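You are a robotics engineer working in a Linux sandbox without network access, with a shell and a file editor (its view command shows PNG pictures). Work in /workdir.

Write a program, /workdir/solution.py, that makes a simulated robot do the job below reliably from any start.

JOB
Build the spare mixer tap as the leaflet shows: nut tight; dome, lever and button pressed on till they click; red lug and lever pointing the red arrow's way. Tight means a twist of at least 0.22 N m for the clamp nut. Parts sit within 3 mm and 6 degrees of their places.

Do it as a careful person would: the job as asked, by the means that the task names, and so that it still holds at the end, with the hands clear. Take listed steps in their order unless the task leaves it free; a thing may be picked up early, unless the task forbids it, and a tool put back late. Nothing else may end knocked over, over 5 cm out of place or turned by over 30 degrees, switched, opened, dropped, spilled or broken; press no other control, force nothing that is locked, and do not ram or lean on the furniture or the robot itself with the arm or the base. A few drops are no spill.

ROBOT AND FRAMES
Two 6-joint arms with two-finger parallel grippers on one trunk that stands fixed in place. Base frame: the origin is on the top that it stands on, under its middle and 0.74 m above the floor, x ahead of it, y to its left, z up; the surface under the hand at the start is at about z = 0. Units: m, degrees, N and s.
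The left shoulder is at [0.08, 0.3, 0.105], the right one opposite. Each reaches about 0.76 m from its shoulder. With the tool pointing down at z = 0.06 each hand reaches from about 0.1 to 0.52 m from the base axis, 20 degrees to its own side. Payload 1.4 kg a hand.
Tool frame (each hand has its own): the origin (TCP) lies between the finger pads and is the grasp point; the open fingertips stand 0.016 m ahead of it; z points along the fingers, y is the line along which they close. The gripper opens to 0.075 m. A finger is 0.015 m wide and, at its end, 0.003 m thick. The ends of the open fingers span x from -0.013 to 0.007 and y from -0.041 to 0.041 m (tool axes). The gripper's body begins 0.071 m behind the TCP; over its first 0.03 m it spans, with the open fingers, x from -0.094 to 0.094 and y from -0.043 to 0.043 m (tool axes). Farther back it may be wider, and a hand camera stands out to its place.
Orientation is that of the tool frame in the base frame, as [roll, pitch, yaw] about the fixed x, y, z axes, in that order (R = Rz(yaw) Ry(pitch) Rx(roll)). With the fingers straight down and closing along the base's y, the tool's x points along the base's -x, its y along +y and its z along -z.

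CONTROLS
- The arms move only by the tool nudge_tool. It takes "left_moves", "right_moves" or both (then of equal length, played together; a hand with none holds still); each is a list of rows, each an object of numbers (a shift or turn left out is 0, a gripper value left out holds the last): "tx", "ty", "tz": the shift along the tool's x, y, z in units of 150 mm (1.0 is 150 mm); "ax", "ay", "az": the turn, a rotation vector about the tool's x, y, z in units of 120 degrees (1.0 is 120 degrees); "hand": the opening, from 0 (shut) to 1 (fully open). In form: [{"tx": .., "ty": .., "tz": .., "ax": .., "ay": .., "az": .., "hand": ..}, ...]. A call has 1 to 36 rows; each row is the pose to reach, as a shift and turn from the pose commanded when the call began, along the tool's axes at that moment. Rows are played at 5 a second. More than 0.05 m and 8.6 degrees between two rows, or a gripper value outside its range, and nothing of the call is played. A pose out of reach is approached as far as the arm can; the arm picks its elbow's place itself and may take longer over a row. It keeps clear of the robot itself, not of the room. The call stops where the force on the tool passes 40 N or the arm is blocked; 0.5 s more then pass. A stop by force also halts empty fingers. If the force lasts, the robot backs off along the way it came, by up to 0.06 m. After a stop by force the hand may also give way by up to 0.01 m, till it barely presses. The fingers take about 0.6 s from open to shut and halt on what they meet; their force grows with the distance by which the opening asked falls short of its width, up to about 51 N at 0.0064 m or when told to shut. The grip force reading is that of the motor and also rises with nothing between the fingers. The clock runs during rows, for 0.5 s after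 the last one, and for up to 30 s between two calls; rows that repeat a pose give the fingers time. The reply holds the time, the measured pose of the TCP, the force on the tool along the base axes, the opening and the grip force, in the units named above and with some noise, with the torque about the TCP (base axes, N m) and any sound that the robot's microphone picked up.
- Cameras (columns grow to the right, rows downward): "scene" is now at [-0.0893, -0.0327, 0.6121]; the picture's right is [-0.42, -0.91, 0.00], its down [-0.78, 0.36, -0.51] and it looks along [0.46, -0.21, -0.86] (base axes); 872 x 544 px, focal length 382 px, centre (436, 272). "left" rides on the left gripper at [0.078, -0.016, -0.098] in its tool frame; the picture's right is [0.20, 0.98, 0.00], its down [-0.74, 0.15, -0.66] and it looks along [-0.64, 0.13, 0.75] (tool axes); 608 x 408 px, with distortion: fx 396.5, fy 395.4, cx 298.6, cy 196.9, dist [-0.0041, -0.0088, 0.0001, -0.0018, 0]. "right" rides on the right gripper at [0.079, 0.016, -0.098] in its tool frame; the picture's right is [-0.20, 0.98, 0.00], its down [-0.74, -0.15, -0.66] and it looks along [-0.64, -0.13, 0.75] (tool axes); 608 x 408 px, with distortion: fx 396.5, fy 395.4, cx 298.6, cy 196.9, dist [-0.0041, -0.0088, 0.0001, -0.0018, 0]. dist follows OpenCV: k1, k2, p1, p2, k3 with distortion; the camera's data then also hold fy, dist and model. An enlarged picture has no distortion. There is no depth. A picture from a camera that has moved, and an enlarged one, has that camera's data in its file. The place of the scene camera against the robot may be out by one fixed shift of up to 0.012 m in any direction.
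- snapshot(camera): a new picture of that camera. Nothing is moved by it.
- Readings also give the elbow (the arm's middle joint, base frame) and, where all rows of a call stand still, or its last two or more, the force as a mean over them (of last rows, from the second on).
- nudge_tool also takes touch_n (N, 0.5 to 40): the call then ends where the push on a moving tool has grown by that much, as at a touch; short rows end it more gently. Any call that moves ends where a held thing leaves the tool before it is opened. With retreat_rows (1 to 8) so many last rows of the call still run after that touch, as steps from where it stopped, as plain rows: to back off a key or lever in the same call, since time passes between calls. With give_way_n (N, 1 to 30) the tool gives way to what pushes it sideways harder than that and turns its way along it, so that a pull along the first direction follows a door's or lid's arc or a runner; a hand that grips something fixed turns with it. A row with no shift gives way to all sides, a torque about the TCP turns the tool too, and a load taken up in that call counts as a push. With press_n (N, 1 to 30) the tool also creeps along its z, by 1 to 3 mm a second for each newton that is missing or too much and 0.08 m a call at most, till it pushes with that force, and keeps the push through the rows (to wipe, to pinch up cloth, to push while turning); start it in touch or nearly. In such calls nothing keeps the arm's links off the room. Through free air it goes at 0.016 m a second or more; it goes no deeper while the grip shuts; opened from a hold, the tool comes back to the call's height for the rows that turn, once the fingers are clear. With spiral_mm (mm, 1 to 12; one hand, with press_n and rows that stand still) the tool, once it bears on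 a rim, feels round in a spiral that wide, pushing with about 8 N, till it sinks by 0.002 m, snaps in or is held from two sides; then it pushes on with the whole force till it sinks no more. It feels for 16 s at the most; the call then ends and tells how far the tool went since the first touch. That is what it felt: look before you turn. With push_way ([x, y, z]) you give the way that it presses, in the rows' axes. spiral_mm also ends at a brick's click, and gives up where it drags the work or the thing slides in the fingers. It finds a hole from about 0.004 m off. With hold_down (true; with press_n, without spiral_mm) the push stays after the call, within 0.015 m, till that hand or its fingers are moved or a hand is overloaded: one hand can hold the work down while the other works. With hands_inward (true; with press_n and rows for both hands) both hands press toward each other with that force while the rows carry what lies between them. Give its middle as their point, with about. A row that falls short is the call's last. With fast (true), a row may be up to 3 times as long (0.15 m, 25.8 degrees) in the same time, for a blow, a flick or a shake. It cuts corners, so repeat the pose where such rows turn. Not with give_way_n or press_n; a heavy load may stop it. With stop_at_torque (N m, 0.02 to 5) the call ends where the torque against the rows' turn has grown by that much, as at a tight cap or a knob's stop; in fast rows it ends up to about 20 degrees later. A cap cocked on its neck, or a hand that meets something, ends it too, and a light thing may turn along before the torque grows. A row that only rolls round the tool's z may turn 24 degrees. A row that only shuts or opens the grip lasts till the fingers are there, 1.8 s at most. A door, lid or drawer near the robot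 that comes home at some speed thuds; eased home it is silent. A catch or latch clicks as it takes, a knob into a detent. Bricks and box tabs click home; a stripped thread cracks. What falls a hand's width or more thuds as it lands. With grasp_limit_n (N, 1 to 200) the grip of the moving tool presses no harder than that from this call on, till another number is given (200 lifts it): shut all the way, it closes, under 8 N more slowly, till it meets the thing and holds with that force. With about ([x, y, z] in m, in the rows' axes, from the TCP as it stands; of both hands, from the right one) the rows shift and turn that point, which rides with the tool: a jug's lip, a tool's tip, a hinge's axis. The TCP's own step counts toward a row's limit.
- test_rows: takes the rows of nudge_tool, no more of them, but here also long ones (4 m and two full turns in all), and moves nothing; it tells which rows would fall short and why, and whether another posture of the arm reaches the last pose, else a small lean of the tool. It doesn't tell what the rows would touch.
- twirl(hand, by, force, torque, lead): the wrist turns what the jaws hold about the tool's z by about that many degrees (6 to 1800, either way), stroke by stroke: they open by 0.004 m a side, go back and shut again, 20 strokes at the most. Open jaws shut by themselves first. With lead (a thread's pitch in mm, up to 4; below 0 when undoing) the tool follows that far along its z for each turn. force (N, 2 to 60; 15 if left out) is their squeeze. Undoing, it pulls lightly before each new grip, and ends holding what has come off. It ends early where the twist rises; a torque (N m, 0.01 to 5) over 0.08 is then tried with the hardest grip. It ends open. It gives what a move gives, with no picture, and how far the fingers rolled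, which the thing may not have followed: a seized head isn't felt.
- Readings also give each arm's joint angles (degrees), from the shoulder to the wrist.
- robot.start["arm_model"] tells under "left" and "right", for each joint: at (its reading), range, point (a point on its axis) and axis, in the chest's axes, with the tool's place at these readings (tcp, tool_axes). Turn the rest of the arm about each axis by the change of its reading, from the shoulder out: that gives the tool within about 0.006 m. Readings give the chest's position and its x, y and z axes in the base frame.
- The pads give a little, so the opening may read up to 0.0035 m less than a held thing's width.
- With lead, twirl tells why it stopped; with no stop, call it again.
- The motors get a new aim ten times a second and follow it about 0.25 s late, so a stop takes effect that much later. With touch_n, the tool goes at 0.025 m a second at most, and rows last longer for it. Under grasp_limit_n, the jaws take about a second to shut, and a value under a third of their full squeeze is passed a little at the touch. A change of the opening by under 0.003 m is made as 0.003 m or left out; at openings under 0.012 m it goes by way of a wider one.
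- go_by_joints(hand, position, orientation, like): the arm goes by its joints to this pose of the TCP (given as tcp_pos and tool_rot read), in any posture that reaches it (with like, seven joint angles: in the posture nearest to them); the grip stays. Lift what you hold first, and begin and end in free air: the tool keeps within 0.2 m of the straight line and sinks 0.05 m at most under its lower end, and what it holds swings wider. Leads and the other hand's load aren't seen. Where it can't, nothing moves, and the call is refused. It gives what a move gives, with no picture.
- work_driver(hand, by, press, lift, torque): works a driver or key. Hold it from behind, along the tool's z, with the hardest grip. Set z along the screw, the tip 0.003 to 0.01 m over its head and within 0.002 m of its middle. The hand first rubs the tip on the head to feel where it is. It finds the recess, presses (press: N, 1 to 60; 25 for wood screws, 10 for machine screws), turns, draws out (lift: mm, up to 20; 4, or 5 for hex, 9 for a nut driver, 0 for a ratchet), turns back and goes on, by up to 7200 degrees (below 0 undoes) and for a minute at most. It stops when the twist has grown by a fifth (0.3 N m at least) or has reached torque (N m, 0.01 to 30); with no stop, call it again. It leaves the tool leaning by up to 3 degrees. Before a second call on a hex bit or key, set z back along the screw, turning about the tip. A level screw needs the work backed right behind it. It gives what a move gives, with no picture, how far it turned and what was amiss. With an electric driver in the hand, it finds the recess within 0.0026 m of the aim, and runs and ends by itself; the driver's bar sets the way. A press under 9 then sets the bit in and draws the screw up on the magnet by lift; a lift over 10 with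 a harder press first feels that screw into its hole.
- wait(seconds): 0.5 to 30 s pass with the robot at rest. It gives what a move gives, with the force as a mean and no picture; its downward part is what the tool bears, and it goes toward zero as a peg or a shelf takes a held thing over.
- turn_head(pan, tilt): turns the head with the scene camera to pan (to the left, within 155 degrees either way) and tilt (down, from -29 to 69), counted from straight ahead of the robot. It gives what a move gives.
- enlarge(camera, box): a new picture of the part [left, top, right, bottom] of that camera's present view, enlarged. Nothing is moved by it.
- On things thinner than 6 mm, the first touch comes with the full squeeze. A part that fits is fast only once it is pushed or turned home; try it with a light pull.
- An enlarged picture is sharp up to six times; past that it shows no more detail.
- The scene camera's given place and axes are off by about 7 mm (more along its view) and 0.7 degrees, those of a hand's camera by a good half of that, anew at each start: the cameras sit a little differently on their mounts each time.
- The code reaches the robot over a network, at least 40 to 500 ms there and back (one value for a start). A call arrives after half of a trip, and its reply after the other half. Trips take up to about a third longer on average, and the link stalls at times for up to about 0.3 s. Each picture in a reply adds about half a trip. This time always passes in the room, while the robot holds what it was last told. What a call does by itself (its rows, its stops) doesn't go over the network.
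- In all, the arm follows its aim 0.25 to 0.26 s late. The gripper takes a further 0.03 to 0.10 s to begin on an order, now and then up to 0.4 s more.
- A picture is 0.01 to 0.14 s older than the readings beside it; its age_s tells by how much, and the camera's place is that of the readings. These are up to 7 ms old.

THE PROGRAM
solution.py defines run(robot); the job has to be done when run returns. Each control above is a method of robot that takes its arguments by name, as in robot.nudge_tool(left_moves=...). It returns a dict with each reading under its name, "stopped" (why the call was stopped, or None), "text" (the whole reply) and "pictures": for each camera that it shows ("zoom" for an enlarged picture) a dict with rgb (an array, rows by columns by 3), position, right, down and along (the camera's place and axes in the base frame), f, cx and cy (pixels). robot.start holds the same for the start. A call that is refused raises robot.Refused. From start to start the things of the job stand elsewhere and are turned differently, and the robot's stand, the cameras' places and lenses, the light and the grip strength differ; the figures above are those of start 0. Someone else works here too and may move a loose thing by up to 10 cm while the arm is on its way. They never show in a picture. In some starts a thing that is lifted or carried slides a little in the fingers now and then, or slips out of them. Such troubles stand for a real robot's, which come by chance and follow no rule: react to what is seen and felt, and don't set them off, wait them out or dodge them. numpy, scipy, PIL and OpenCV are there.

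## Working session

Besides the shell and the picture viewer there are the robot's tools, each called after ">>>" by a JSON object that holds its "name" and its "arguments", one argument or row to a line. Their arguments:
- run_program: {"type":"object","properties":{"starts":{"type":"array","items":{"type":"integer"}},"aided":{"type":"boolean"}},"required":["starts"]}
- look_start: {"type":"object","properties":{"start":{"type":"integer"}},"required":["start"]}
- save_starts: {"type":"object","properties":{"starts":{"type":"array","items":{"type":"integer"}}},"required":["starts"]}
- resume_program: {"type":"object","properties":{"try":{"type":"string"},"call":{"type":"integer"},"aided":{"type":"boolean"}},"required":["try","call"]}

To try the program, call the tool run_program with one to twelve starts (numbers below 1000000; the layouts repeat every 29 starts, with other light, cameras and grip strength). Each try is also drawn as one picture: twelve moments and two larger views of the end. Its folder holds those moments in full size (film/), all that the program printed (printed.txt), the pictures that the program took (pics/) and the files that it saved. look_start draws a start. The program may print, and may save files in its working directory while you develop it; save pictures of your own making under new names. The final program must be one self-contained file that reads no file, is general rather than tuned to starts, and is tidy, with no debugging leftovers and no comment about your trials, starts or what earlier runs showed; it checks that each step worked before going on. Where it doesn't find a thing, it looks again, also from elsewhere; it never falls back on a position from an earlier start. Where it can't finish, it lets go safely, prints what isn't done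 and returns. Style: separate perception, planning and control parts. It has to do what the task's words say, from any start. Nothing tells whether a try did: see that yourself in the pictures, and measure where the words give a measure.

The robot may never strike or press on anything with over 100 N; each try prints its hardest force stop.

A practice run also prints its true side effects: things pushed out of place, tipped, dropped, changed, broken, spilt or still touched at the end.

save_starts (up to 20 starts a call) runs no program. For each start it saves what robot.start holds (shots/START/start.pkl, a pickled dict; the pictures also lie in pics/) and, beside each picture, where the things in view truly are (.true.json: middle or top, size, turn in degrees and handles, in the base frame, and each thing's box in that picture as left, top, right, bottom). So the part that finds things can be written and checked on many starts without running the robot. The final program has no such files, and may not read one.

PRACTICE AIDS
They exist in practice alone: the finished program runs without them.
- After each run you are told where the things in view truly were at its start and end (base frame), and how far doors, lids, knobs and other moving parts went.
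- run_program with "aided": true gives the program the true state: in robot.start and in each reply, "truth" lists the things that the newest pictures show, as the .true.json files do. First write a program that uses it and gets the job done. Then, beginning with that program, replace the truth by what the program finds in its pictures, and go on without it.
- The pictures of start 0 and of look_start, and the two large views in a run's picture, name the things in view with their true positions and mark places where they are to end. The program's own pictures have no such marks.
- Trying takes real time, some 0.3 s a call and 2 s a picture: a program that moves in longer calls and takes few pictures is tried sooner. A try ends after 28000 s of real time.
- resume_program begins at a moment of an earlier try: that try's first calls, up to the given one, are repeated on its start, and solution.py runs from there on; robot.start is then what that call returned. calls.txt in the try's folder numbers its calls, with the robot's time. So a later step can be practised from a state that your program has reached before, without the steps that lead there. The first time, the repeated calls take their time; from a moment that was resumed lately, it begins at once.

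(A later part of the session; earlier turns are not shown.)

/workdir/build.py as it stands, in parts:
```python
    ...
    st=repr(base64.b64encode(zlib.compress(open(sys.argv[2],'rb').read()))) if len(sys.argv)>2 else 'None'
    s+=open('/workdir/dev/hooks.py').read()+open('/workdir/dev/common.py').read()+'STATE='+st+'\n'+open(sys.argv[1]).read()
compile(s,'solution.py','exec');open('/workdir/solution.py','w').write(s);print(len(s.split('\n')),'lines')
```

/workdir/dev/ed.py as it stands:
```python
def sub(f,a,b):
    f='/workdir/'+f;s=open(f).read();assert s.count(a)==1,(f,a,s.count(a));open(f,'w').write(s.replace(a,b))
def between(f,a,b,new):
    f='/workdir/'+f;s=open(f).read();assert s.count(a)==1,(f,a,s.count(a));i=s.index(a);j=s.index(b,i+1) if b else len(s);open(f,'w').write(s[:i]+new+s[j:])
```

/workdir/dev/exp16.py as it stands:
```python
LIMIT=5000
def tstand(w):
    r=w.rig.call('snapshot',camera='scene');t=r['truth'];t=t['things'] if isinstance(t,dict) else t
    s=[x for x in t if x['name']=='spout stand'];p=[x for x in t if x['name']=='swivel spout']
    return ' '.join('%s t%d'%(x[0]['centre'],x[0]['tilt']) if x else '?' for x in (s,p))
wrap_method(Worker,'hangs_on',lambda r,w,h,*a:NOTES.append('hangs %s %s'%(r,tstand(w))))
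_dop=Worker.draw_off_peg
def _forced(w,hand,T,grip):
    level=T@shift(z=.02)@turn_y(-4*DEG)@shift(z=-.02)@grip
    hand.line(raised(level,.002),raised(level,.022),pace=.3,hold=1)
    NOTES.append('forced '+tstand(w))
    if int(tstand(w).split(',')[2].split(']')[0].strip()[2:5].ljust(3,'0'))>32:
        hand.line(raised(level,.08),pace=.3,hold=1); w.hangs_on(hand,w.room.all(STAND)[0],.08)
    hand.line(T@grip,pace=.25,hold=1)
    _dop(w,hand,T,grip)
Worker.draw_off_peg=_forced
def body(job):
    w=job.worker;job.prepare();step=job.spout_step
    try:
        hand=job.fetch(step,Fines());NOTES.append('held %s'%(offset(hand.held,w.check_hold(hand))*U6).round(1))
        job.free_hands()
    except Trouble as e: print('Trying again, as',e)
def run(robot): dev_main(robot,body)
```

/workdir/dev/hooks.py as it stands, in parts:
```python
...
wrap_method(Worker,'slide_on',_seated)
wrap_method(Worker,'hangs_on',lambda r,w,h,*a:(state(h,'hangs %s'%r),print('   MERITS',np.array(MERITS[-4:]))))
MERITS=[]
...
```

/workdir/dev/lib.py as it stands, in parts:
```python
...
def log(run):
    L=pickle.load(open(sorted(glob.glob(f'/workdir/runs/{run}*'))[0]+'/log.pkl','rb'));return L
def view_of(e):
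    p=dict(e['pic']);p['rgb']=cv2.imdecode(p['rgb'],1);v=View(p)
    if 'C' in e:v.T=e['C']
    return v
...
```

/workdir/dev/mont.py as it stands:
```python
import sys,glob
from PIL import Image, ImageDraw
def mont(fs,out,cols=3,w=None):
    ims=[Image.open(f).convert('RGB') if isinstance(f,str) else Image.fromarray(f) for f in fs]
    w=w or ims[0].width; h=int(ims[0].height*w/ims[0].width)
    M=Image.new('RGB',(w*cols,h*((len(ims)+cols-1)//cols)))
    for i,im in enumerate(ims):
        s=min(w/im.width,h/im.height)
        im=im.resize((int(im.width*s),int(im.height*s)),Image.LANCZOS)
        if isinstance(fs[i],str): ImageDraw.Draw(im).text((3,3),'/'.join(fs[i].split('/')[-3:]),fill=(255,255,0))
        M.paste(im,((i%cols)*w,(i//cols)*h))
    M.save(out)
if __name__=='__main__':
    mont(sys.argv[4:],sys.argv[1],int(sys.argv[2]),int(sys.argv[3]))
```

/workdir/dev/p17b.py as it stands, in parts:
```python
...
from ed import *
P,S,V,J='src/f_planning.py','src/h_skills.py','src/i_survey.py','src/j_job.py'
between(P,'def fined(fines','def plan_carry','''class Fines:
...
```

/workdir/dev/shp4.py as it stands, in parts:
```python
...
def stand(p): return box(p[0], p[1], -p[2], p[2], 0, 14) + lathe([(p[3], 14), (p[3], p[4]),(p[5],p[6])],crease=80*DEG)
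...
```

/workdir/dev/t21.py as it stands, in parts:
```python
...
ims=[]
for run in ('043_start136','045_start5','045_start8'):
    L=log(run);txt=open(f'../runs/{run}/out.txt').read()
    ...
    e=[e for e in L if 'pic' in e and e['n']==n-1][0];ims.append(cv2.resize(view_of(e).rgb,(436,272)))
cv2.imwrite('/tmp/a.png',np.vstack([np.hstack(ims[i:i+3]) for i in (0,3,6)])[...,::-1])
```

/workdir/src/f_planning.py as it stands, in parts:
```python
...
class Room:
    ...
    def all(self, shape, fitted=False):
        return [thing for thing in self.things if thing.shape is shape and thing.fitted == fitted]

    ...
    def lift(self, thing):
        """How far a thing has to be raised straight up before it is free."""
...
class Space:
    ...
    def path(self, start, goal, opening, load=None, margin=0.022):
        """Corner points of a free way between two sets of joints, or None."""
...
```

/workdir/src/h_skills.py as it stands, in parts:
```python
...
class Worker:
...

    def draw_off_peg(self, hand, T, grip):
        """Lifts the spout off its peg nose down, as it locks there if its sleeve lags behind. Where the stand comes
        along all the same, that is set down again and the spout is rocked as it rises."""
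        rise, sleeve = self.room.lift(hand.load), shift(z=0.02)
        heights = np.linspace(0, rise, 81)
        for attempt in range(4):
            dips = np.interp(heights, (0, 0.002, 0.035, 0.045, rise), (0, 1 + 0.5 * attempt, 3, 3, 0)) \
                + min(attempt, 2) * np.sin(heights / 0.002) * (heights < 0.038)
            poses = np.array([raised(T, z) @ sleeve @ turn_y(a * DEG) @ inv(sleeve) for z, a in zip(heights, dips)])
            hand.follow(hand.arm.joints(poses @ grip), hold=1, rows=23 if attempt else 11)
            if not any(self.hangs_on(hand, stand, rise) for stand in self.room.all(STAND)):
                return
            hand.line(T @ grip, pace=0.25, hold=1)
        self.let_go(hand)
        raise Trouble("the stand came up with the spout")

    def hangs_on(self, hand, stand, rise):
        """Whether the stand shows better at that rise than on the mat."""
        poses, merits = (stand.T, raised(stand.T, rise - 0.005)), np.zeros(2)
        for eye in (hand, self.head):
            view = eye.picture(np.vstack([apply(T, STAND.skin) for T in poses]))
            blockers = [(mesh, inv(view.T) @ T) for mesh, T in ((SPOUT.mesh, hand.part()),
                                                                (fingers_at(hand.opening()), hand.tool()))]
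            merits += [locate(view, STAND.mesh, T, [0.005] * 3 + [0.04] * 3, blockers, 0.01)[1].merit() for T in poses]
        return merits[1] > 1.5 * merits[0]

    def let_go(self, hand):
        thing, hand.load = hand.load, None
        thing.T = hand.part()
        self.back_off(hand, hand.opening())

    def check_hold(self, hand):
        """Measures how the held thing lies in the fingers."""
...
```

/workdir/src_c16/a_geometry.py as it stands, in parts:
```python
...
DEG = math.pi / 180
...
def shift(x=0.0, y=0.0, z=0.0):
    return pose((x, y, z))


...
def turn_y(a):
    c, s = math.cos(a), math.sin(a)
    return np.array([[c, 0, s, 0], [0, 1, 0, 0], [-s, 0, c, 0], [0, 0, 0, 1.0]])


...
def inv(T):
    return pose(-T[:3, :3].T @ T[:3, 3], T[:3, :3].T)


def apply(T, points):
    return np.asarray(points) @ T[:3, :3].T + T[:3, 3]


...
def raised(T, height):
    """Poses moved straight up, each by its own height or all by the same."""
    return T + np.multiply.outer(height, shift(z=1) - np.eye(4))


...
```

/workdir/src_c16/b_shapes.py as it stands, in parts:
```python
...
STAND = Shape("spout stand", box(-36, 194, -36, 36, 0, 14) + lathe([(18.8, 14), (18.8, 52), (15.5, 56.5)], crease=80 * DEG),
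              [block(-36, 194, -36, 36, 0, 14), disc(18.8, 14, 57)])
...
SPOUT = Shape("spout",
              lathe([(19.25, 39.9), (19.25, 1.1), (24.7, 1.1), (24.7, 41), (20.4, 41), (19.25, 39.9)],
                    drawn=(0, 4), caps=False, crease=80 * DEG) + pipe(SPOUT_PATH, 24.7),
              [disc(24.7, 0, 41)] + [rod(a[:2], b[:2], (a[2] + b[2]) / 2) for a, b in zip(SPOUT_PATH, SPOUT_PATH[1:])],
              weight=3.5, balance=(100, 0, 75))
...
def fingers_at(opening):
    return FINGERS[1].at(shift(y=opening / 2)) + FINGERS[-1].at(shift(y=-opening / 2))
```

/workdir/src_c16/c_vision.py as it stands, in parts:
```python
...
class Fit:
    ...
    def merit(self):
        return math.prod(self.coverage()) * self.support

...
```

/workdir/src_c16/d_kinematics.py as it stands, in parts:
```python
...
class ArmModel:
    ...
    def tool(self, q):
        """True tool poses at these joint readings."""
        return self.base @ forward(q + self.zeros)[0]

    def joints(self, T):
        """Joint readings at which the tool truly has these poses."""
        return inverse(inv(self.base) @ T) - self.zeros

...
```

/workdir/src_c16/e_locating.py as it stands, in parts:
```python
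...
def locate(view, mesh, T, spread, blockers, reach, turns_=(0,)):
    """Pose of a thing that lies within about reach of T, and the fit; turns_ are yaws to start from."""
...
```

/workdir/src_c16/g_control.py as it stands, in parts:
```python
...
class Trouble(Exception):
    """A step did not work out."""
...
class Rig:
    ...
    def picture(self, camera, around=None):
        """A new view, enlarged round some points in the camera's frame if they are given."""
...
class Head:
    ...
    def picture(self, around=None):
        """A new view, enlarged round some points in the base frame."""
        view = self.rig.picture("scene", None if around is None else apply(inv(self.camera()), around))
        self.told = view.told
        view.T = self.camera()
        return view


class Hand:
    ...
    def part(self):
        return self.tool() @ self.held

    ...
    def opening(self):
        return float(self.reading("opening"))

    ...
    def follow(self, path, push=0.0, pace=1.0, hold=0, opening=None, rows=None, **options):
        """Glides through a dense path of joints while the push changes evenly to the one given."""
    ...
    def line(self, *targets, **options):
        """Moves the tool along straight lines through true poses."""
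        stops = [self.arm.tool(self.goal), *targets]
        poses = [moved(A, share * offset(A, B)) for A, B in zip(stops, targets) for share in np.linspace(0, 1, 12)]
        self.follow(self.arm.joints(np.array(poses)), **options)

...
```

>>> {"name": "run_program", "arguments": {
  "starts": [5,8,20,9,11,14],
  "aided": true
}}

```text
start 5: the program ran to its end; ended at 122 s after 89 calls; force stops 0; side effects: none; picture: runs/047_start5/film.png
truly, at the start (base frame, m): mixer tap body middle [0.31, 0.21, 0.064], turned -90.0 degrees; deck gasket middle [0.249, 0.478, 0.016], turned 14.0 degrees; deck plate middle [0.227, 0.568, 0.02], turned 14.0 degrees; bearing ring middle [0.449, 0.236, 0.004], turned 157.0 degrees; swivel spout middle [0.493, -0.134, 0.077], turned 21.0 degrees; bearing ring middle [0.309, -0.166, 0.004], turned 127.0 degrees; tap cartridge middle [0.258, -0.086, 0.026], turned -118.0 degrees; clamp nut middle [0.236, -0.276, 0.009], turned 175.0 degrees; dome cover middle [0.447, 0.078, 0.013], turned 142.0 degrees; steel lever middle [0.09, -0.085, 0.017], turned 143.0 degrees; lever button middle [0.146, 0.134, 0.005], turned 100.0 degrees; leaflet middle [0.604, 0.27, 0.133], turned -90.0 degrees; spout stand middle [0.491, -0.128, 0.029], turned -69.0 degrees; plate rest middle [0.238, 0.523, 0.007], turned -76.0 degrees
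truly, at the end (base frame, m): mixer tap body middle [0.31, 0.21, 0.064], turned -90.0 degrees; deck gasket middle [0.249, 0.478, 0.016], turned 14.0 degrees; deck plate middle [0.227, 0.568, 0.02], turned 14.0 degrees; bearing ring middle [0.449, 0.236, 0.004], turned 157.0 degrees; swivel spout middle [0.293, 0.006, 0.023], turned 91.0 degrees; bearing ring middle [0.309, -0.166, 0.004], turned 127.0 degrees; tap cartridge middle [0.258, -0.086, 0.026], turned -118.0 degrees; clamp nut middle [0.236, -0.276, 0.009], turned 175.0 degrees; dome cover middle [0.447, 0.078, 0.013], turned 142.0 degrees; steel lever middle [0.09, -0.085, 0.017], turned 143.0 degrees; lever button middle [0.146, 0.134, 0.005], turned 100.0 degrees
done 0 forced [0.478, -0.134, 0.036] t6 [0.484, -0.134, 0.089] t7 | hangs True [0.478, -0.135, 0.091] t7 [0.484, -0.135, 0.144] t8 | hangs False [0.48, -0.134, 0.029] t0 [0.494, -0.135, 0.157] t3 | held [-2.  -2.7 -3.3 -1.2  1.  -1.1]

start 8: the program ran to its end; ended at 153 s after 102 calls; force stops 0; side effects: none; picture: runs/047_start8/film.png
truly, at the start (base frame, m): mixer tap body middle [0.269, 0.002, 0.064], turned -90.0 degrees; deck gasket middle [0.254, 0.299, 0.016], turned -4.0 degrees; deck plate middle [0.261, 0.39, 0.02], turned -4.0 degrees; bearing ring middle [0.164, -0.242, 0.004], turned -78.0 degrees; swivel spout middle [0.378, -0.304, 0.077], turned 0.0 degrees; bearing ring middle [0.131, 0.029, 0.004], turned 117.0 degrees; tap cartridge middle [0.214, -0.335, 0.026], turned -75.0 degrees; clamp nut middle [0.4, -0.06, 0.009], turned 10.0 degrees; dome cover middle [0.605, -0.237, 0.013], turned -48.0 degrees; steel lever middle [0.282, -0.337, 0.017], turned -15.0 degrees; lever button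 middle [0.219, -0.194, 0.005], turned -28.0 degrees; spout stand middle [0.378, -0.298, 0.029], turned -90.0 degrees; plate rest middle [0.257, 0.345, 0.007], turned -94.0 degrees; leaflet middle [0.554, 0.07, 0.133], turned -90.0 degrees
truly, at the end (base frame, m): mixer tap body middle [0.269, 0.002, 0.064], turned -90.0 degrees; deck gasket middle [0.254, 0.299, 0.016], turned -4.0 degrees; deck plate middle [0.261, 0.39, 0.02], turned -4.0 degrees; bearing ring middle [0.164, -0.242, 0.004], turned -78.0 degrees; swivel spout middle [0.379, -0.513, 0.042], turned 63.0 degrees; bearing ring middle [0.131, 0.029, 0.004], turned 117.0 degrees; tap cartridge middle [0.214, -0.335, 0.026], turned -75.0 degrees; clamp nut middle [0.4, -0.06, 0.009], turned 10.0 degrees; dome cover middle [0.605, -0.237, 0.013], turned -48.0 degrees; steel lever middle [0.277, -0.335, 0.017], turned -22.0 degrees; lever button middle [0.219, -0.194, 0.005], turned -28.0 degrees
done 0 forced [0.37, -0.3, 0.046] t5 [0.374, -0.302, 0.1] t6 | hangs True [0.372, -0.3, 0.103] t5 [0.376, -0.302, 0.157] t6 | hangs True [0.367, -0.299, 0.07] t7 [0.376, -0.306, 0.152] t6 | hangs True [0.359, -0.298, 0.067] t9 [0.376, -0.307, 0.152] t6 | hangs True [0.353, -0.294, 0.068] t9 [0.376, -0.307, 0.153] t6 | hangs False [0.348, -0.295, 0.067] t6 [0.376, -0.306, 0.153] t6 | held [ 1.1  1.3 -0.6 -1.7  1.9  1. ]

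start 20: the program ran to its end; ended at 243 s after 127 calls; force stops 0; side effects: none; picture: runs/047_start20/film.png
truly, at the start (base frame, m): mixer tap body middle [0.233, 0.055, 0.064], turned -5.0 degrees; deck gasket middle [0.271, 0.276, 0.016], turned -14.0 degrees; deck plate middle [0.293, 0.365, 0.02], turned -14.0 degrees; bearing ring middle [0.382, -0.348, 0.004], turned -125.0 degrees; swivel spout middle [0.474, -0.312, 0.077], turned -3.0 degrees; bearing ring middle [0.113, -0.436, 0.004], turned -86.0 degrees; tap cartridge middle [0.211, -0.363, 0.026], turned 47.0 degrees; clamp nut middle [0.411, -0.116, 0.009], turned -73.0 degrees; dome cover middle [0.374, -0.26, 0.013], turned -159.0 degrees; steel lever middle [0.243, -0.106, 0.017], turned -97.0 degrees; lever button middle [0.289, -0.183, 0.005], turned 81.0 degrees; spout stand middle [0.474, -0.305, 0.029], turned -93.0 degrees; plate rest middle [0.282, 0.321, 0.007], turned -104.0 degrees; leaflet middle [0.571, 0.093, 0.133], turned -91.0 degrees
truly, at the end (base frame, m): mixer tap body middle [0.233, 0.055, 0.064], turned -5.0 degrees; deck gasket middle [0.271, 0.276, 0.016], turned -14.0 degrees; deck plate middle [0.293, 0.365, 0.02], turned -14.0 degrees; bearing ring middle [0.382, -0.348, 0.004], turned -125.0 degrees; swivel spout middle [0.292, -0.438, 0.023], turned 1.0 degrees; bearing ring middle [0.113, -0.436, 0.004], turned -86.0 degrees; tap cartridge middle [0.211, -0.363, 0.026], turned 47.0 degrees; clamp nut middle [0.411, -0.116, 0.009], turned -73.0 degrees; dome cover middle [0.374, -0.26, 0.013], turned -159.0 degrees; steel lever middle [0.243, -0.106, 0.017], turned -97.0 degrees; lever button middle [0.289, -0.183, 0.005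], turned 81.0 degrees
done 0 forced [0.46, -0.307, 0.038] t6 [0.466, -0.309, 0.091] t7 | hangs True [0.458, -0.309, 0.094] t7 [0.465, -0.31, 0.147] t8 | hangs False [0.466, -0.308, 0.029] t0 [0.473, -0.316, 0.156] t3 | held [-0.3 -5.4 -8.   0.3  3.5 -2.3]

start 9: the program ran to its end; ended at 130 s after 89 calls; force stops 0; side effects: none; picture: runs/047_start9/film.png
truly, at the start (base frame, m): mixer tap body middle [0.312, -0.134, 0.064], turned 173.0 degrees; deck gasket middle [0.249, 0.061, 0.016], turned -22.0 degrees; deck plate middle [0.283, 0.147, 0.02], turned -22.0 degrees; bearing ring middle [0.489, -0.664, 0.004], turned -156.0 degrees; swivel spout middle [0.481, -0.499, 0.077], turned 4.0 degrees; bearing ring middle [0.216, -0.292, 0.004], turned -40.0 degrees; tap cartridge middle [0.287, -0.554, 0.026], turned 78.0 degrees; clamp nut middle [0.371, -0.55, 0.009], turned 35.0 degrees; dome cover middle [0.119, -0.48, 0.013], turned 4.0 degrees; steel lever middle [0.198, -0.597, 0.017], turned -113.0 degrees; lever button middle [0.367, -0.455, 0.005], turned 18.0 degrees; plate rest middle [0.266, 0.104, 0.007], turned -112.0 degrees; spout stand middle [0.481, -0.492, 0.029], turned -86.0 degrees
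truly, at the end (base frame, m): mixer tap body middle [0.312, -0.134, 0.064], turned 173.0 degrees; deck gasket middle [0.249, 0.061, 0.016], turned -22.0 degrees; deck plate middle [0.283, 0.147, 0.02], turned -22.0 degrees; bearing ring middle [0.489, -0.664, 0.004], turned -156.0 degrees; swivel spout middle [0.055, 0.081, 0.023], turned -148.0 degrees; bearing ring middle [0.216, -0.292, 0.004], turned -40.0 degrees; tap cartridge middle [0.287, -0.554, 0.026], turned 78.0 degrees; clamp nut middle [0.371, -0.55, 0.009], turned 35.0 degrees; dome cover middle [0.119, -0.48, 0.013], turned 4.0 degrees; steel lever middle [0.198, -0.597, 0.017], turned -113.0 degrees; lever button middle [0.367, -0.455, 0.005], turned 18.0 degrees
done 0 forced [0.47, -0.49, 0.038] t6 [0.475, -0.493, 0.091] t7 | hangs True [0.473, -0.491, 0.098] t5 [0.477, -0.493, 0.151] t7 | hangs False [0.474, -0.491, 0.029] t0 [0.482, -0.501, 0.156] t5 | held [ 0.3  0.7 12.7  1.2 -3.8  0.7]

start 11: the program ran to its end; ended at 139 s after 88 calls; force stops 0; side effects: none; picture: runs/047_start11/film.png
truly, at the start (base frame, m): mixer tap body middle [0.186, 0.009, 0.064], turned 87.0 degrees; deck gasket middle [0.314, 0.301, 0.016], turned 27.0 degrees; deck plate middle [0.272, 0.383, 0.02], turned 27.0 degrees; bearing ring middle [0.409, -0.116, 0.004], turned 86.0 degrees; swivel spout middle [0.437, -0.305, 0.077], turned -2.0 degrees; bearing ring middle [0.331, -0.422, 0.004], turned -54.0 degrees; tap cartridge middle [0.643, -0.175, 0.026], turned -142.0 degrees; clamp nut middle [0.393, -0.013, 0.009], turned -4.0 degrees; dome cover middle [0.327, -0.326, 0.013], turned -78.0 degrees; steel lever middle [0.219, -0.345, 0.017], turned -59.0 degrees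; lever button middle [0.246, -0.233, 0.005], turned -20.0 degrees; spout stand middle [0.437, -0.298, 0.029], turned -92.0 degrees; plate rest middle [0.293, 0.342, 0.007], turned -63.0 degrees; leaflet middle [0.605, 0.083, 0.133], turned -91.0 degrees
truly, at the end (base frame, m): mixer tap body middle [0.186, 0.009, 0.064], turned 87.0 degrees; deck gasket middle [0.314, 0.301, 0.016], turned 27.0 degrees; deck plate middle [0.272, 0.383, 0.02], turned 27.0 degrees; bearing ring middle [0.409, -0.116, 0.004], turned 86.0 degrees; swivel spout middle [0.588, -0.286, 0.023], turned 30.0 degrees; bearing ring middle [0.331, -0.422, 0.004], turned -54.0 degrees; tap cartridge middle [0.643, -0.175, 0.026], turned -142.0 degrees; clamp nut middle [0.393, -0.013, 0.009], turned -4.0 degrees; dome cover middle [0.327, -0.326, 0.013], turned -78.0 degrees; steel lever middle [0.219, -0.345, 0.017], turned -59.0 degrees; lever button middle [0.246, -0.233, 0.005], turned -20.0 degrees
done 0 forced [0.423, -0.301, 0.037] t5 [0.428, -0.303, 0.09] t6 | hangs True [0.425, -0.303, 0.095] t5 [0.43, -0.304, 0.149] t6 | hangs False [0.432, -0.301, 0.029] t0 [0.437, -0.308, 0.158] t1 | held [-0.9 -3.9 -4.4  0.8  2.1 -1.6]

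start 14: the program ran to its end; ended at 188 s after 120 calls; force stops 0; side effects: mixer stand tipped; picture: runs/047_start14/film.png
truly, at the start (base frame, m): mixer tap body middle [0.318, 0.235, 0.064], turned 86.0 degrees; deck gasket middle [0.359, 0.493, 0.016], turned 11.0 degrees; deck plate middle [0.341, 0.583, 0.02], turned 11.0 degrees; bearing ring middle [0.458, 0.087, 0.004], turned 58.0 degrees; swivel spout middle [0.52, -0.087, 0.077], turned 10.0 degrees; bearing ring middle [0.222, -0.243, 0.004], turned -101.0 degrees; tap cartridge middle [0.426, -0.034, 0.026], turned 85.0 degrees; clamp nut middle [0.136, -0.043, 0.009], turned 7.0 degrees; dome cover middle [0.146, 0.037, 0.013], turned 42.0 degrees; steel lever middle [0.108, -0.13, 0.017], turned -159.0 degrees; lever button middle [0.214, 0.028, 0.005], turned 150.0 degrees; leaflet middle [0.604, 0.27, 0.133], turned -90.0 degrees; plate rest middle [0.35, 0.538, 0.007], turned -79.0 degrees; spout stand middle [0.519, -0.081, 0.029], turned -80.0 degrees
truly, at the end (base frame, m): mixer tap body middle [0.318, 0.235, 0.064], turned 86.0 degrees; deck gasket middle [0.359, 0.493, 0.016], turned 11.0 degrees; deck plate middle [0.341, 0.583, 0.02], turned 11.0 degrees; bearing ring middle [0.458, 0.087, 0.004], turned 58.0 degrees; swivel spout middle [0.385, 0.001, 0.023], turned -119.0 degrees; bearing ring middle [0.222, -0.243, 0.004], turned -101.0 degrees; tap cartridge middle [0.238, -0.123, 0.026], turned 158.0 degrees; clamp nut middle [0.136, -0.043, 0.009], turned 7.0 degrees; dome cover middle [0.146, 0.037, 0.013], turned 42.0 degrees; steel lever middle [0.108, -0.13, 0.017], turned -159.0 degrees; lever button middle [0.214, 0.028, 0.005], turned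 150.0 degrees
done 0 forced [0.508, -0.087, 0.038] t6 [0.514, -0.087, 0.091] t7 | hangs True [0.505, -0.091, 0.09] t8 [0.512, -0.09, 0.143] t9 | hangs False [0.504, -0.093, 0.054] t7 [0.515, -0.096, 0.137] t7 | held [-0.4 -5.6 -6.5  0.5  2.8 -2.1]
```

```bash
cd /workdir; python - <<'EOF'
import sys;sys.path.insert(0,'dev')
from ed import *
between('src/h_skills.py','    def draw_off_peg(','    def let_go(','''    def draw_off_peg(self, hand, T, grip):
        """Lifts the spout off its peg nose down, as it locks there if its sleeve lags behind. Where the stand comes
        along all the same, that is set down again, and the spout is dipped further and rocked as it rises."""
        rise, sleeve = self.room.lift(hand.load), shift(z=0.02)
        heights = np.linspace(0, rise, 81)
        for attempt in range(4):
            dips = np.interp(heights, (0, 0.002, 0.035, 0.05, rise), np.array([0, 1, 3, 3, 0]) + 2.5 * attempt)
            dips += 1.5 * np.sin(heights / 0.002) * (heights < 0.038) * (attempt > 0)
            poses = np.array([raised(T, z) @ sleeve @ turn_y(a * DEG) @ inv(sleeve) for z, a in zip(heights, dips)])
            hand.line(poses[0] @ grip, pace=0.25, hold=1)
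            hand.follow(hand.arm.joints(poses @ grip), hold=1, rows=23 if attempt else 11)
            if not any(self.hangs_on(hand, stand, rise) for stand in self.room.all(STAND)):
                return
        hand.line(T @ grip, pace=0.25, hold=1)
        self.let_go(hand)
        raise Trouble("the stand came up with the spout")

    def hangs_on(self, hand, stand, rise):
        """Whether the stand shows better somewhere up to that rise than on the mat."""
        poses = [stand.T] + [raised(stand.T, z) @ turn_y(-5 * DEG) for z in np.linspace(0.01, rise - 0.01, 5)]
        merits = np.zeros(len(poses))
        for eye in (hand, self.head):
            view = eye.picture(np.vstack([apply(T, STAND.skin) for T in poses]))
            blockers = [(mesh, inv(view.T) @ T) for mesh, T in ((SPOUT.mesh, hand.part()),
                                                                (fingers_at(hand.opening()), hand.tool()))]
            spreads = [[0.01, 0.01, 0.002, 0.01, 0.01, 0.05]] + [[0.008] * 3 + [0.06] * 3] * (len(poses) - 1)
            fits = [locate(view, STAND.mesh, T, spread, blockers, 0.018) for T, spread in zip(poses, spreads)]
            merits += [fit.merit() * (T is poses[0] or apply(found, STAND.middle)[2] > 0.04)
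                       for T, (found, fit) in zip(poses, fits)]
        return merits[1:].max() > 1.5 * merits[0]

''')
sub('dev/hooks.py',"np.array(MERITS[-4:])","np.array(MERITS[-12:]).round()")
EOF
grep -n "def merit" -A6 src/c_vision.py; grep -n "^def locate(" -A28 src/*.py | cut -d- -f3- | cut -c1-150; python build.py dev/exp16.py
```

```text
126:    def merit(self):
127-        return math.prod(self.coverage()) * self.support
128-
129-    def _linearise(self):
130-        things = self.scene(self.x)
131-        traces = [Trace(view, mesh, T, self.blockers[view] if isinstance(self.blockers, dict) else self.blockers)
132-                  for view, mesh, T in things]
src/e_locating.py:41:def locate(view, mesh, T, spread, blockers, reach, turns_=(0,)):
    """Pose of a thing that lies within about reach of T, and the fit; turns_ are yaws to start from."""
    back = inv(view.T)
    pixels = reach * view.focal[0] / norm(T[:3, 3] - view.T[:3, 3])

    def scene(x):
        return [(view, mesh, back @ moved(T, x))]

    fit = best_of(Fit(scene, spread, blockers, start=[0, 0, 0, 0, 0, yaw]).slide(pixels).settle(max(6, pixels / 4))
                  for yaw in turns_)
    return moved(T, fit.x), fit


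def surroundings(T, shape, reach):
    """Points that span the part of a thing near its axis, and some room round it."""
    near = shape.skin[np.linalg.norm(shape.skin[:, :2], axis=1) < 0.075]
    return (apply(T, near)[:, None] + np.vstack([np.eye(3), -np.eye(3)]) * reach).reshape(-1, 3)


class Sight:
    """A view of a hand: the tool's pose in the camera's frame, and what may hide the part in its fingers."""

    def __init__(self, view, tool, opening, blockers=()):
        self.view, self.tool, self.blockers = view, tool, [(fingers_at(opening), tool), *blockers]


def slid(held, x):
    """The pose in the tool's frame of a part that has moved between the pads."""
    pivot = pose(FINGERTIP * 0.6)
3426 lines
```

>>> {"name": "run_program", "arguments": {
  "starts": [8,14,18,25],
  "aided": true
}}

```text
start 8: the program ran to its end; ended at 124 s after 85 calls; force stops 0; side effects: none; picture: runs/048_start8/film.png
truly, at the start (base frame, m): mixer tap body middle [0.269, 0.002, 0.064], turned -90.0 degrees; deck gasket middle [0.254, 0.299, 0.016], turned -4.0 degrees; deck plate middle [0.261, 0.39, 0.02], turned -4.0 degrees; bearing ring middle [0.164, -0.242, 0.004], turned -78.0 degrees; swivel spout middle [0.378, -0.304, 0.077], turned 0.0 degrees; bearing ring middle [0.131, 0.029, 0.004], turned 117.0 degrees; tap cartridge middle [0.214, -0.335, 0.026], turned -75.0 degrees; clamp nut middle [0.4, -0.06, 0.009], turned 10.0 degrees; dome cover middle [0.605, -0.237, 0.013], turned -48.0 degrees; steel lever middle [0.282, -0.337, 0.017], turned -15.0 degrees; lever button middle [0.219, -0.194, 0.005], turned -28.0 degrees; spout stand middle [0.378, -0.298, 0.029], turned -90.0 degrees; plate rest middle [0.257, 0.345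, 0.007], turned -94.0 degrees; leaflet middle [0.554, 0.07, 0.133], turned -90.0 degrees
truly, at the end (base frame, m): mixer tap body middle [0.269, 0.002, 0.064], turned -90.0 degrees; deck gasket middle [0.254, 0.299, 0.016], turned -4.0 degrees; deck plate middle [0.261, 0.39, 0.02], turned -4.0 degrees; bearing ring middle [0.164, -0.242, 0.004], turned -78.0 degrees; swivel spout middle [0.378, -0.523, 0.023], turned 59.0 degrees; bearing ring middle [0.131, 0.029, 0.004], turned 117.0 degrees; tap cartridge middle [0.214, -0.335, 0.026], turned -75.0 degrees; clamp nut middle [0.4, -0.06, 0.009], turned 10.0 degrees; dome cover middle [0.605, -0.237, 0.013], turned -48.0 degrees; steel lever middle [0.282, -0.337, 0.017], turned -15.0 degrees; lever button middle [0.219, -0.194, 0.005], turned -28.0 degrees
done 0 forced [0.371, -0.299, 0.046] t5 [0.375, -0.3, 0.099] t7 | hangs True [0.373, -0.299, 0.103] t5 [0.376, -0.3, 0.157] t7 | hangs False [0.372, -0.299, 0.029] t0 [0.379, -0.306, 0.156] t5 | held [ 0.9  0.3 -3.6 -1.2  2.5  0.5]

start 14: the program ran to its end; ended at 185 s after 120 calls; force stops 0; side effects: none; picture: runs/048_start14/film.png
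truly, at the start (base frame, m): mixer tap body middle [0.318, 0.235, 0.064], turned 86.0 degrees; deck gasket middle [0.359, 0.493, 0.016], turned 11.0 degrees; deck plate middle [0.341, 0.583, 0.02], turned 11.0 degrees; bearing ring middle [0.458, 0.087, 0.004], turned 58.0 degrees; swivel spout middle [0.52, -0.087, 0.077], turned 10.0 degrees; bearing ring middle [0.222, -0.243, 0.004], turned -101.0 degrees; tap cartridge middle [0.426, -0.034, 0.026], turned 85.0 degrees; clamp nut middle [0.136, -0.043, 0.009], turned 7.0 degrees; dome cover middle [0.146, 0.037, 0.013], turned 42.0 degrees; steel lever middle [0.108, -0.13, 0.017], turned -159.0 degrees; lever button middle [0.214, 0.028, 0.005], turned 150.0 degrees; leaflet middle [0.604, 0.27, 0.133], turned -90.0 degrees; plate rest middle [0.35, 0.538, 0.007], turned -79.0 degrees; spout stand middle [0.519, -0.081, 0.029], turned -80.0 degrees
truly, at the end (base frame, m): mixer tap body middle [0.318, 0.235, 0.064], turned 86.0 degrees; deck gasket middle [0.359, 0.493, 0.016], turned 11.0 degrees; deck plate middle [0.341, 0.583, 0.02], turned 11.0 degrees; bearing ring middle [0.458, 0.087, 0.004], turned 58.0 degrees; swivel spout middle [0.333, -0.121, 0.023], turned 59.0 degrees; bearing ring middle [0.222, -0.243, 0.004], turned -101.0 degrees; tap cartridge middle [0.426, -0.034, 0.026], turned 85.0 degrees; clamp nut middle [0.136, -0.043, 0.009], turned 7.0 degrees; dome cover middle [0.146, 0.037, 0.013], turned 42.0 degrees; steel lever middle [0.108, -0.13, 0.017], turned -159.0 degrees; lever button middle [0.214, 0.028, 0.005], turned 150.0 degrees
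done 0 forced [0.509, -0.086, 0.038] t6 [0.515, -0.087, 0.091] t8 | hangs True [0.506, -0.09, 0.088] t9 [0.512, -0.089, 0.141] t10 | hangs False [0.509, -0.087, 0.029] t0 [0.522, -0.092, 0.154] t5 | held [ 1.1 -3.  -7.5  0.4  5.  -1.1]

start 18: the program ran to its end; ended at 122 s after 87 calls; force stops 0; side effects: none; picture: runs/048_start18/film.png
truly, at the start (base frame, m): mixer tap body middle [0.311, 0.197, 0.064], turned -95.0 degrees; deck gasket middle [0.229, 0.466, 0.016], turned -21.0 degrees; deck plate middle [0.262, 0.551, 0.02], turned -21.0 degrees; bearing ring middle [0.23, -0.153, 0.004], turned 110.0 degrees; swivel spout middle [0.481, -0.118, 0.077], turned -24.0 degrees; bearing ring middle [0.351, -0.048, 0.004], turned 61.0 degrees; tap cartridge middle [0.484, 0.087, 0.026], turned -88.0 degrees; clamp nut middle [0.358, -0.251, 0.009], turned 89.0 degrees; dome cover middle [0.314, -0.146, 0.013], turned -143.0 degrees; steel lever middle [0.144, -0.068, 0.017], turned -90.0 degrees; lever button middle [0.067, 0.154, 0.005], turned 156.0 degrees; leaflet middle [0.555, 0.352, 0.133], turned -87.0 degrees; spout stand middle [0.483, -0.112, 0.029], turned -114.0 degrees; plate rest middle [0.245, 0.508, 0.007], turned -111.0 degrees
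truly, at the end (base frame, m): mixer tap body middle [0.311, 0.197, 0.064], turned -95.0 degrees; deck gasket middle [0.229, 0.466, 0.016], turned -21.0 degrees; deck plate middle [0.262, 0.551, 0.02], turned -21.0 degrees; bearing ring middle [0.23, -0.153, 0.004], turned 110.0 degrees; swivel spout middle [0.3, -0.272, 0.023], turned 60.0 degrees; bearing ring middle [0.351, -0.048, 0.004], turned 61.0 degrees; tap cartridge middle [0.484, 0.087, 0.026], turned -88.0 degrees; clamp nut middle [0.358, -0.251, 0.009], turned 89.0 degrees; dome cover middle [0.314, -0.146, 0.013], turned -143.0 degrees; steel lever middle [0.144, -0.068, 0.017], turned -90.0 degrees; lever button middle [0.067, 0.154, 0.005], turned 156.0 degrees; leaflet middle [0.555, 0.352, 0.133], turned -87.0 degrees
done 0 forced [0.477, -0.117, 0.037] t4 [0.478, -0.118, 0.092] t6 | hangs True [0.476, -0.119, 0.089] t5 [0.478, -0.119, 0.144] t6 | hangs False [0.476, -0.113, 0.029] t0 [0.48, -0.121, 0.154] t2 | held [-1.5 -0.  -6.5 -0.1  3.  -0.3]

start 25: the program ran to its end; ended at 119 s after 88 calls; force stops 0; side effects: none; picture: runs/048_start25/film.png
truly, at the start (base frame, m): mixer tap body middle [0.308, -0.183, 0.064], turned -86.0 degrees; deck gasket middle [0.276, 0.07, 0.016], turned 25.0 degrees; deck plate middle [0.236, 0.154, 0.02], turned 25.0 degrees; bearing ring middle [0.138, -0.217, 0.004], turned -11.0 degrees; swivel spout middle [0.503, -0.518, 0.077], turned -7.0 degrees; bearing ring middle [0.255, -0.399, 0.004], turned -138.0 degrees; tap cartridge middle [0.26, -0.656, 0.026], turned -61.0 degrees; clamp nut middle [0.445, -0.138, 0.009], turned -69.0 degrees; dome cover middle [0.156, -0.418, 0.013], turned 69.0 degrees; steel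 lever middle [0.364, -0.484, 0.017], turned -148.0 degrees; lever button middle [0.201, -0.624, 0.005], turned -66.0 degrees; plate rest middle [0.256, 0.112, 0.007], turned -65.0 degrees
truly, at the end (base frame, m): mixer tap body middle [0.308, -0.183, 0.064], turned -86.0 degrees; deck gasket middle [0.276, 0.07, 0.016], turned 25.0 degrees; deck plate middle [0.236, 0.154, 0.02], turned 25.0 degrees; bearing ring middle [0.138, -0.217, 0.004], turned -11.0 degrees; swivel spout middle [0.068, -0.662, 0.023], turned -29.0 degrees; bearing ring middle [0.255, -0.399, 0.004], turned -138.0 degrees; tap cartridge middle [0.26, -0.656, 0.026], turned -61.0 degrees; clamp nut middle [0.445, -0.138, 0.009], turned -69.0 degrees; dome cover middle [0.156, -0.418, 0.013], turned 69.0 degrees; steel lever middle [0.364, -0.484, 0.017], turned -148.0 degrees; lever button middle [0.201, -0.624, 0.005], turned -66.0 degrees
done 0 forced [0.49, -0.51, 0.035] t5 [0.496, -0.513, 0.088] t6 | hangs True [0.49, -0.513, 0.091] t6 [0.497, -0.516, 0.144] t7 | hangs False [0.494, -0.512, 0.029] t0 [0.502, -0.522, 0.155] t3 | held [ 1.  -5.5 -4.  -0.1  2.6 -2. ]
```

```bash
cd /workdir; grep -h MERITS runs/048_*/out.txt | cut -c1-120; ls runs/045_start5/film | tail -3; cd dev; cat > t22.py <<'EOF'
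from lib import *
ims=[]
for run,ns in (('045_start5',(340,)),('045_start6',(234,390)),('045_start9',(80,)),('045_start5',(80,)),('045_start2',(232,))):
    L=log(run)
    for n in ns:
        e=[e for e in L if 'pic' in e and e['side']=='scene' and e['name']=='snapshot' and e['n']>=n-8][0]
        im=view_of(e).rgb[30:400,130:760].copy();cv2.putText(im,'%s %d'%(run,e['n']),(5,20),0,.6,(255,255,0),2);ims.append(im)
cv2.imwrite('/tmp/a.png',np.vstack([np.hstack(ims[i:i+2]) for i in (0,2,4)])[...,::-1])
EOF
python t22.py
```

```text
   MERITS [ 34.  37. 233. 529. 117. 355.  18. 615. 579. 579. 198. 232.]
   MERITS [279. 288.   0.   9.   8.  13. 716. 204.  80.  15.  11.  24.]
   MERITS [  0.   3.   5. 236.  33.  12.   1.  26.  29.  66.  82.  92.]
   MERITS [  0.   0.   1.   2.   1.  12. 687. 724. 114.  22.  17.   7.]
   MERITS [  0.   2.   7. 403. 417. 443.  12.   6.  33.  76.  55.  63.]
   MERITS [ 270.   19.    4.    7.    5.    7. 1484.   71.   24.    5.    4.    4.]
   MERITS [  0.   0.  23.  50. 126. 128.  14.   9.  46.  99.  94.  64.]
   MERITS [  0.   0.   2.   3.  36.  18. 262. 101. 101.  39.   6.   8.]
09_1881s.png
10_1955s.png
11_2043s.pngTraceback (most recent call last):
  File "/workdir/dev/t22.py", line 6, in <module>
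    e=[e for e in L if 'pic' in e and e['side']=='scene' and e['name']=='snapshot' and e['n']>=n-8][0]
                                      ~^^^^^^^^
KeyError: 'side'
```

View /tmp/a.png

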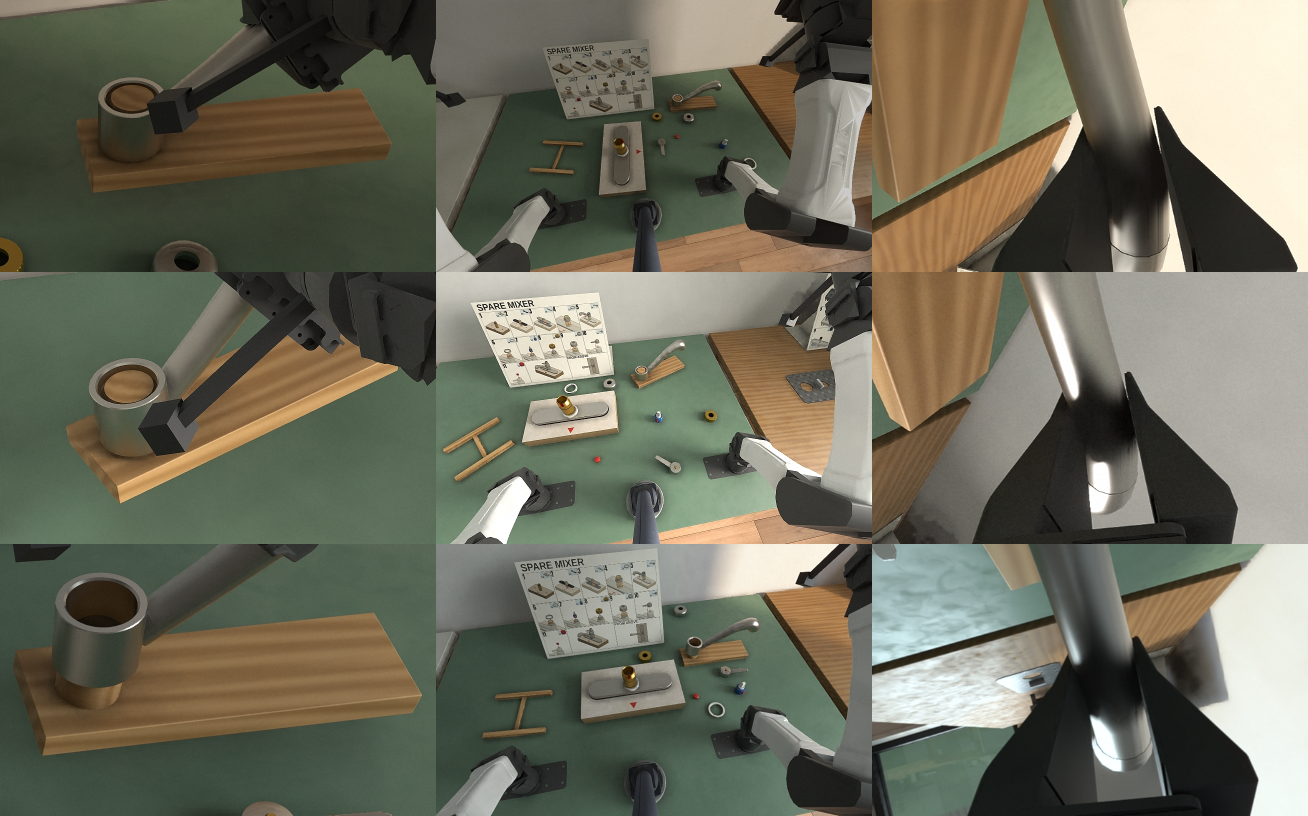

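```bash
cd /workdir; wc -l src/*.py; cat dev/r.sh; cat dev/t22.py
```

```text
   185 src/a_geometry.py
   186 src/b_shapes.py
   196 src/c_vision.py
   187 src/d_kinematics.py
   331 src/e_finding.py
   155 src/e_locating.py
   807 src/f_planning.py
   251 src/g_control.py
   449 src/h_skills.py
   265 src/i_survey.py
   207 src/j_job.py
  3219 total
r () 
{ 
    awk -v a=$2 -v b=$3 '{ if (match($0,/\[[0-9]+ /)) n=substr($0,RSTART+1,RLENGTH-2)+0 } n>=a && n<=b' runs/$1/out.txt | grep -v "travel\|\] tap " | cut -c1-${4:-175}
}
from lib import *
ims=[]
for run,ns in (('045_start5',(340,)),('045_start6',(234,390)),('045_start9',(80,)),('045_start5',(80,)),('045_start2',(232,))):
    L=log(run)
    for n in ns:
        e=[e for e in L if 'pic' in e and e['side']=='scene' and e['name']=='snapshot' and e['n']>=n-8][0]
        im=view_of(e).rgb[30:400,130:760].copy();cv2.putText(im,'%s %d'%(run,e['n']),(5,20),0,.6,(255,255,0),2);ims.append(im)
cv2.imwrite('/tmp/a.png',np.vstack([np.hstack(ims[i:i+2]) for i in (0,2,4)])[...,::-1])
```

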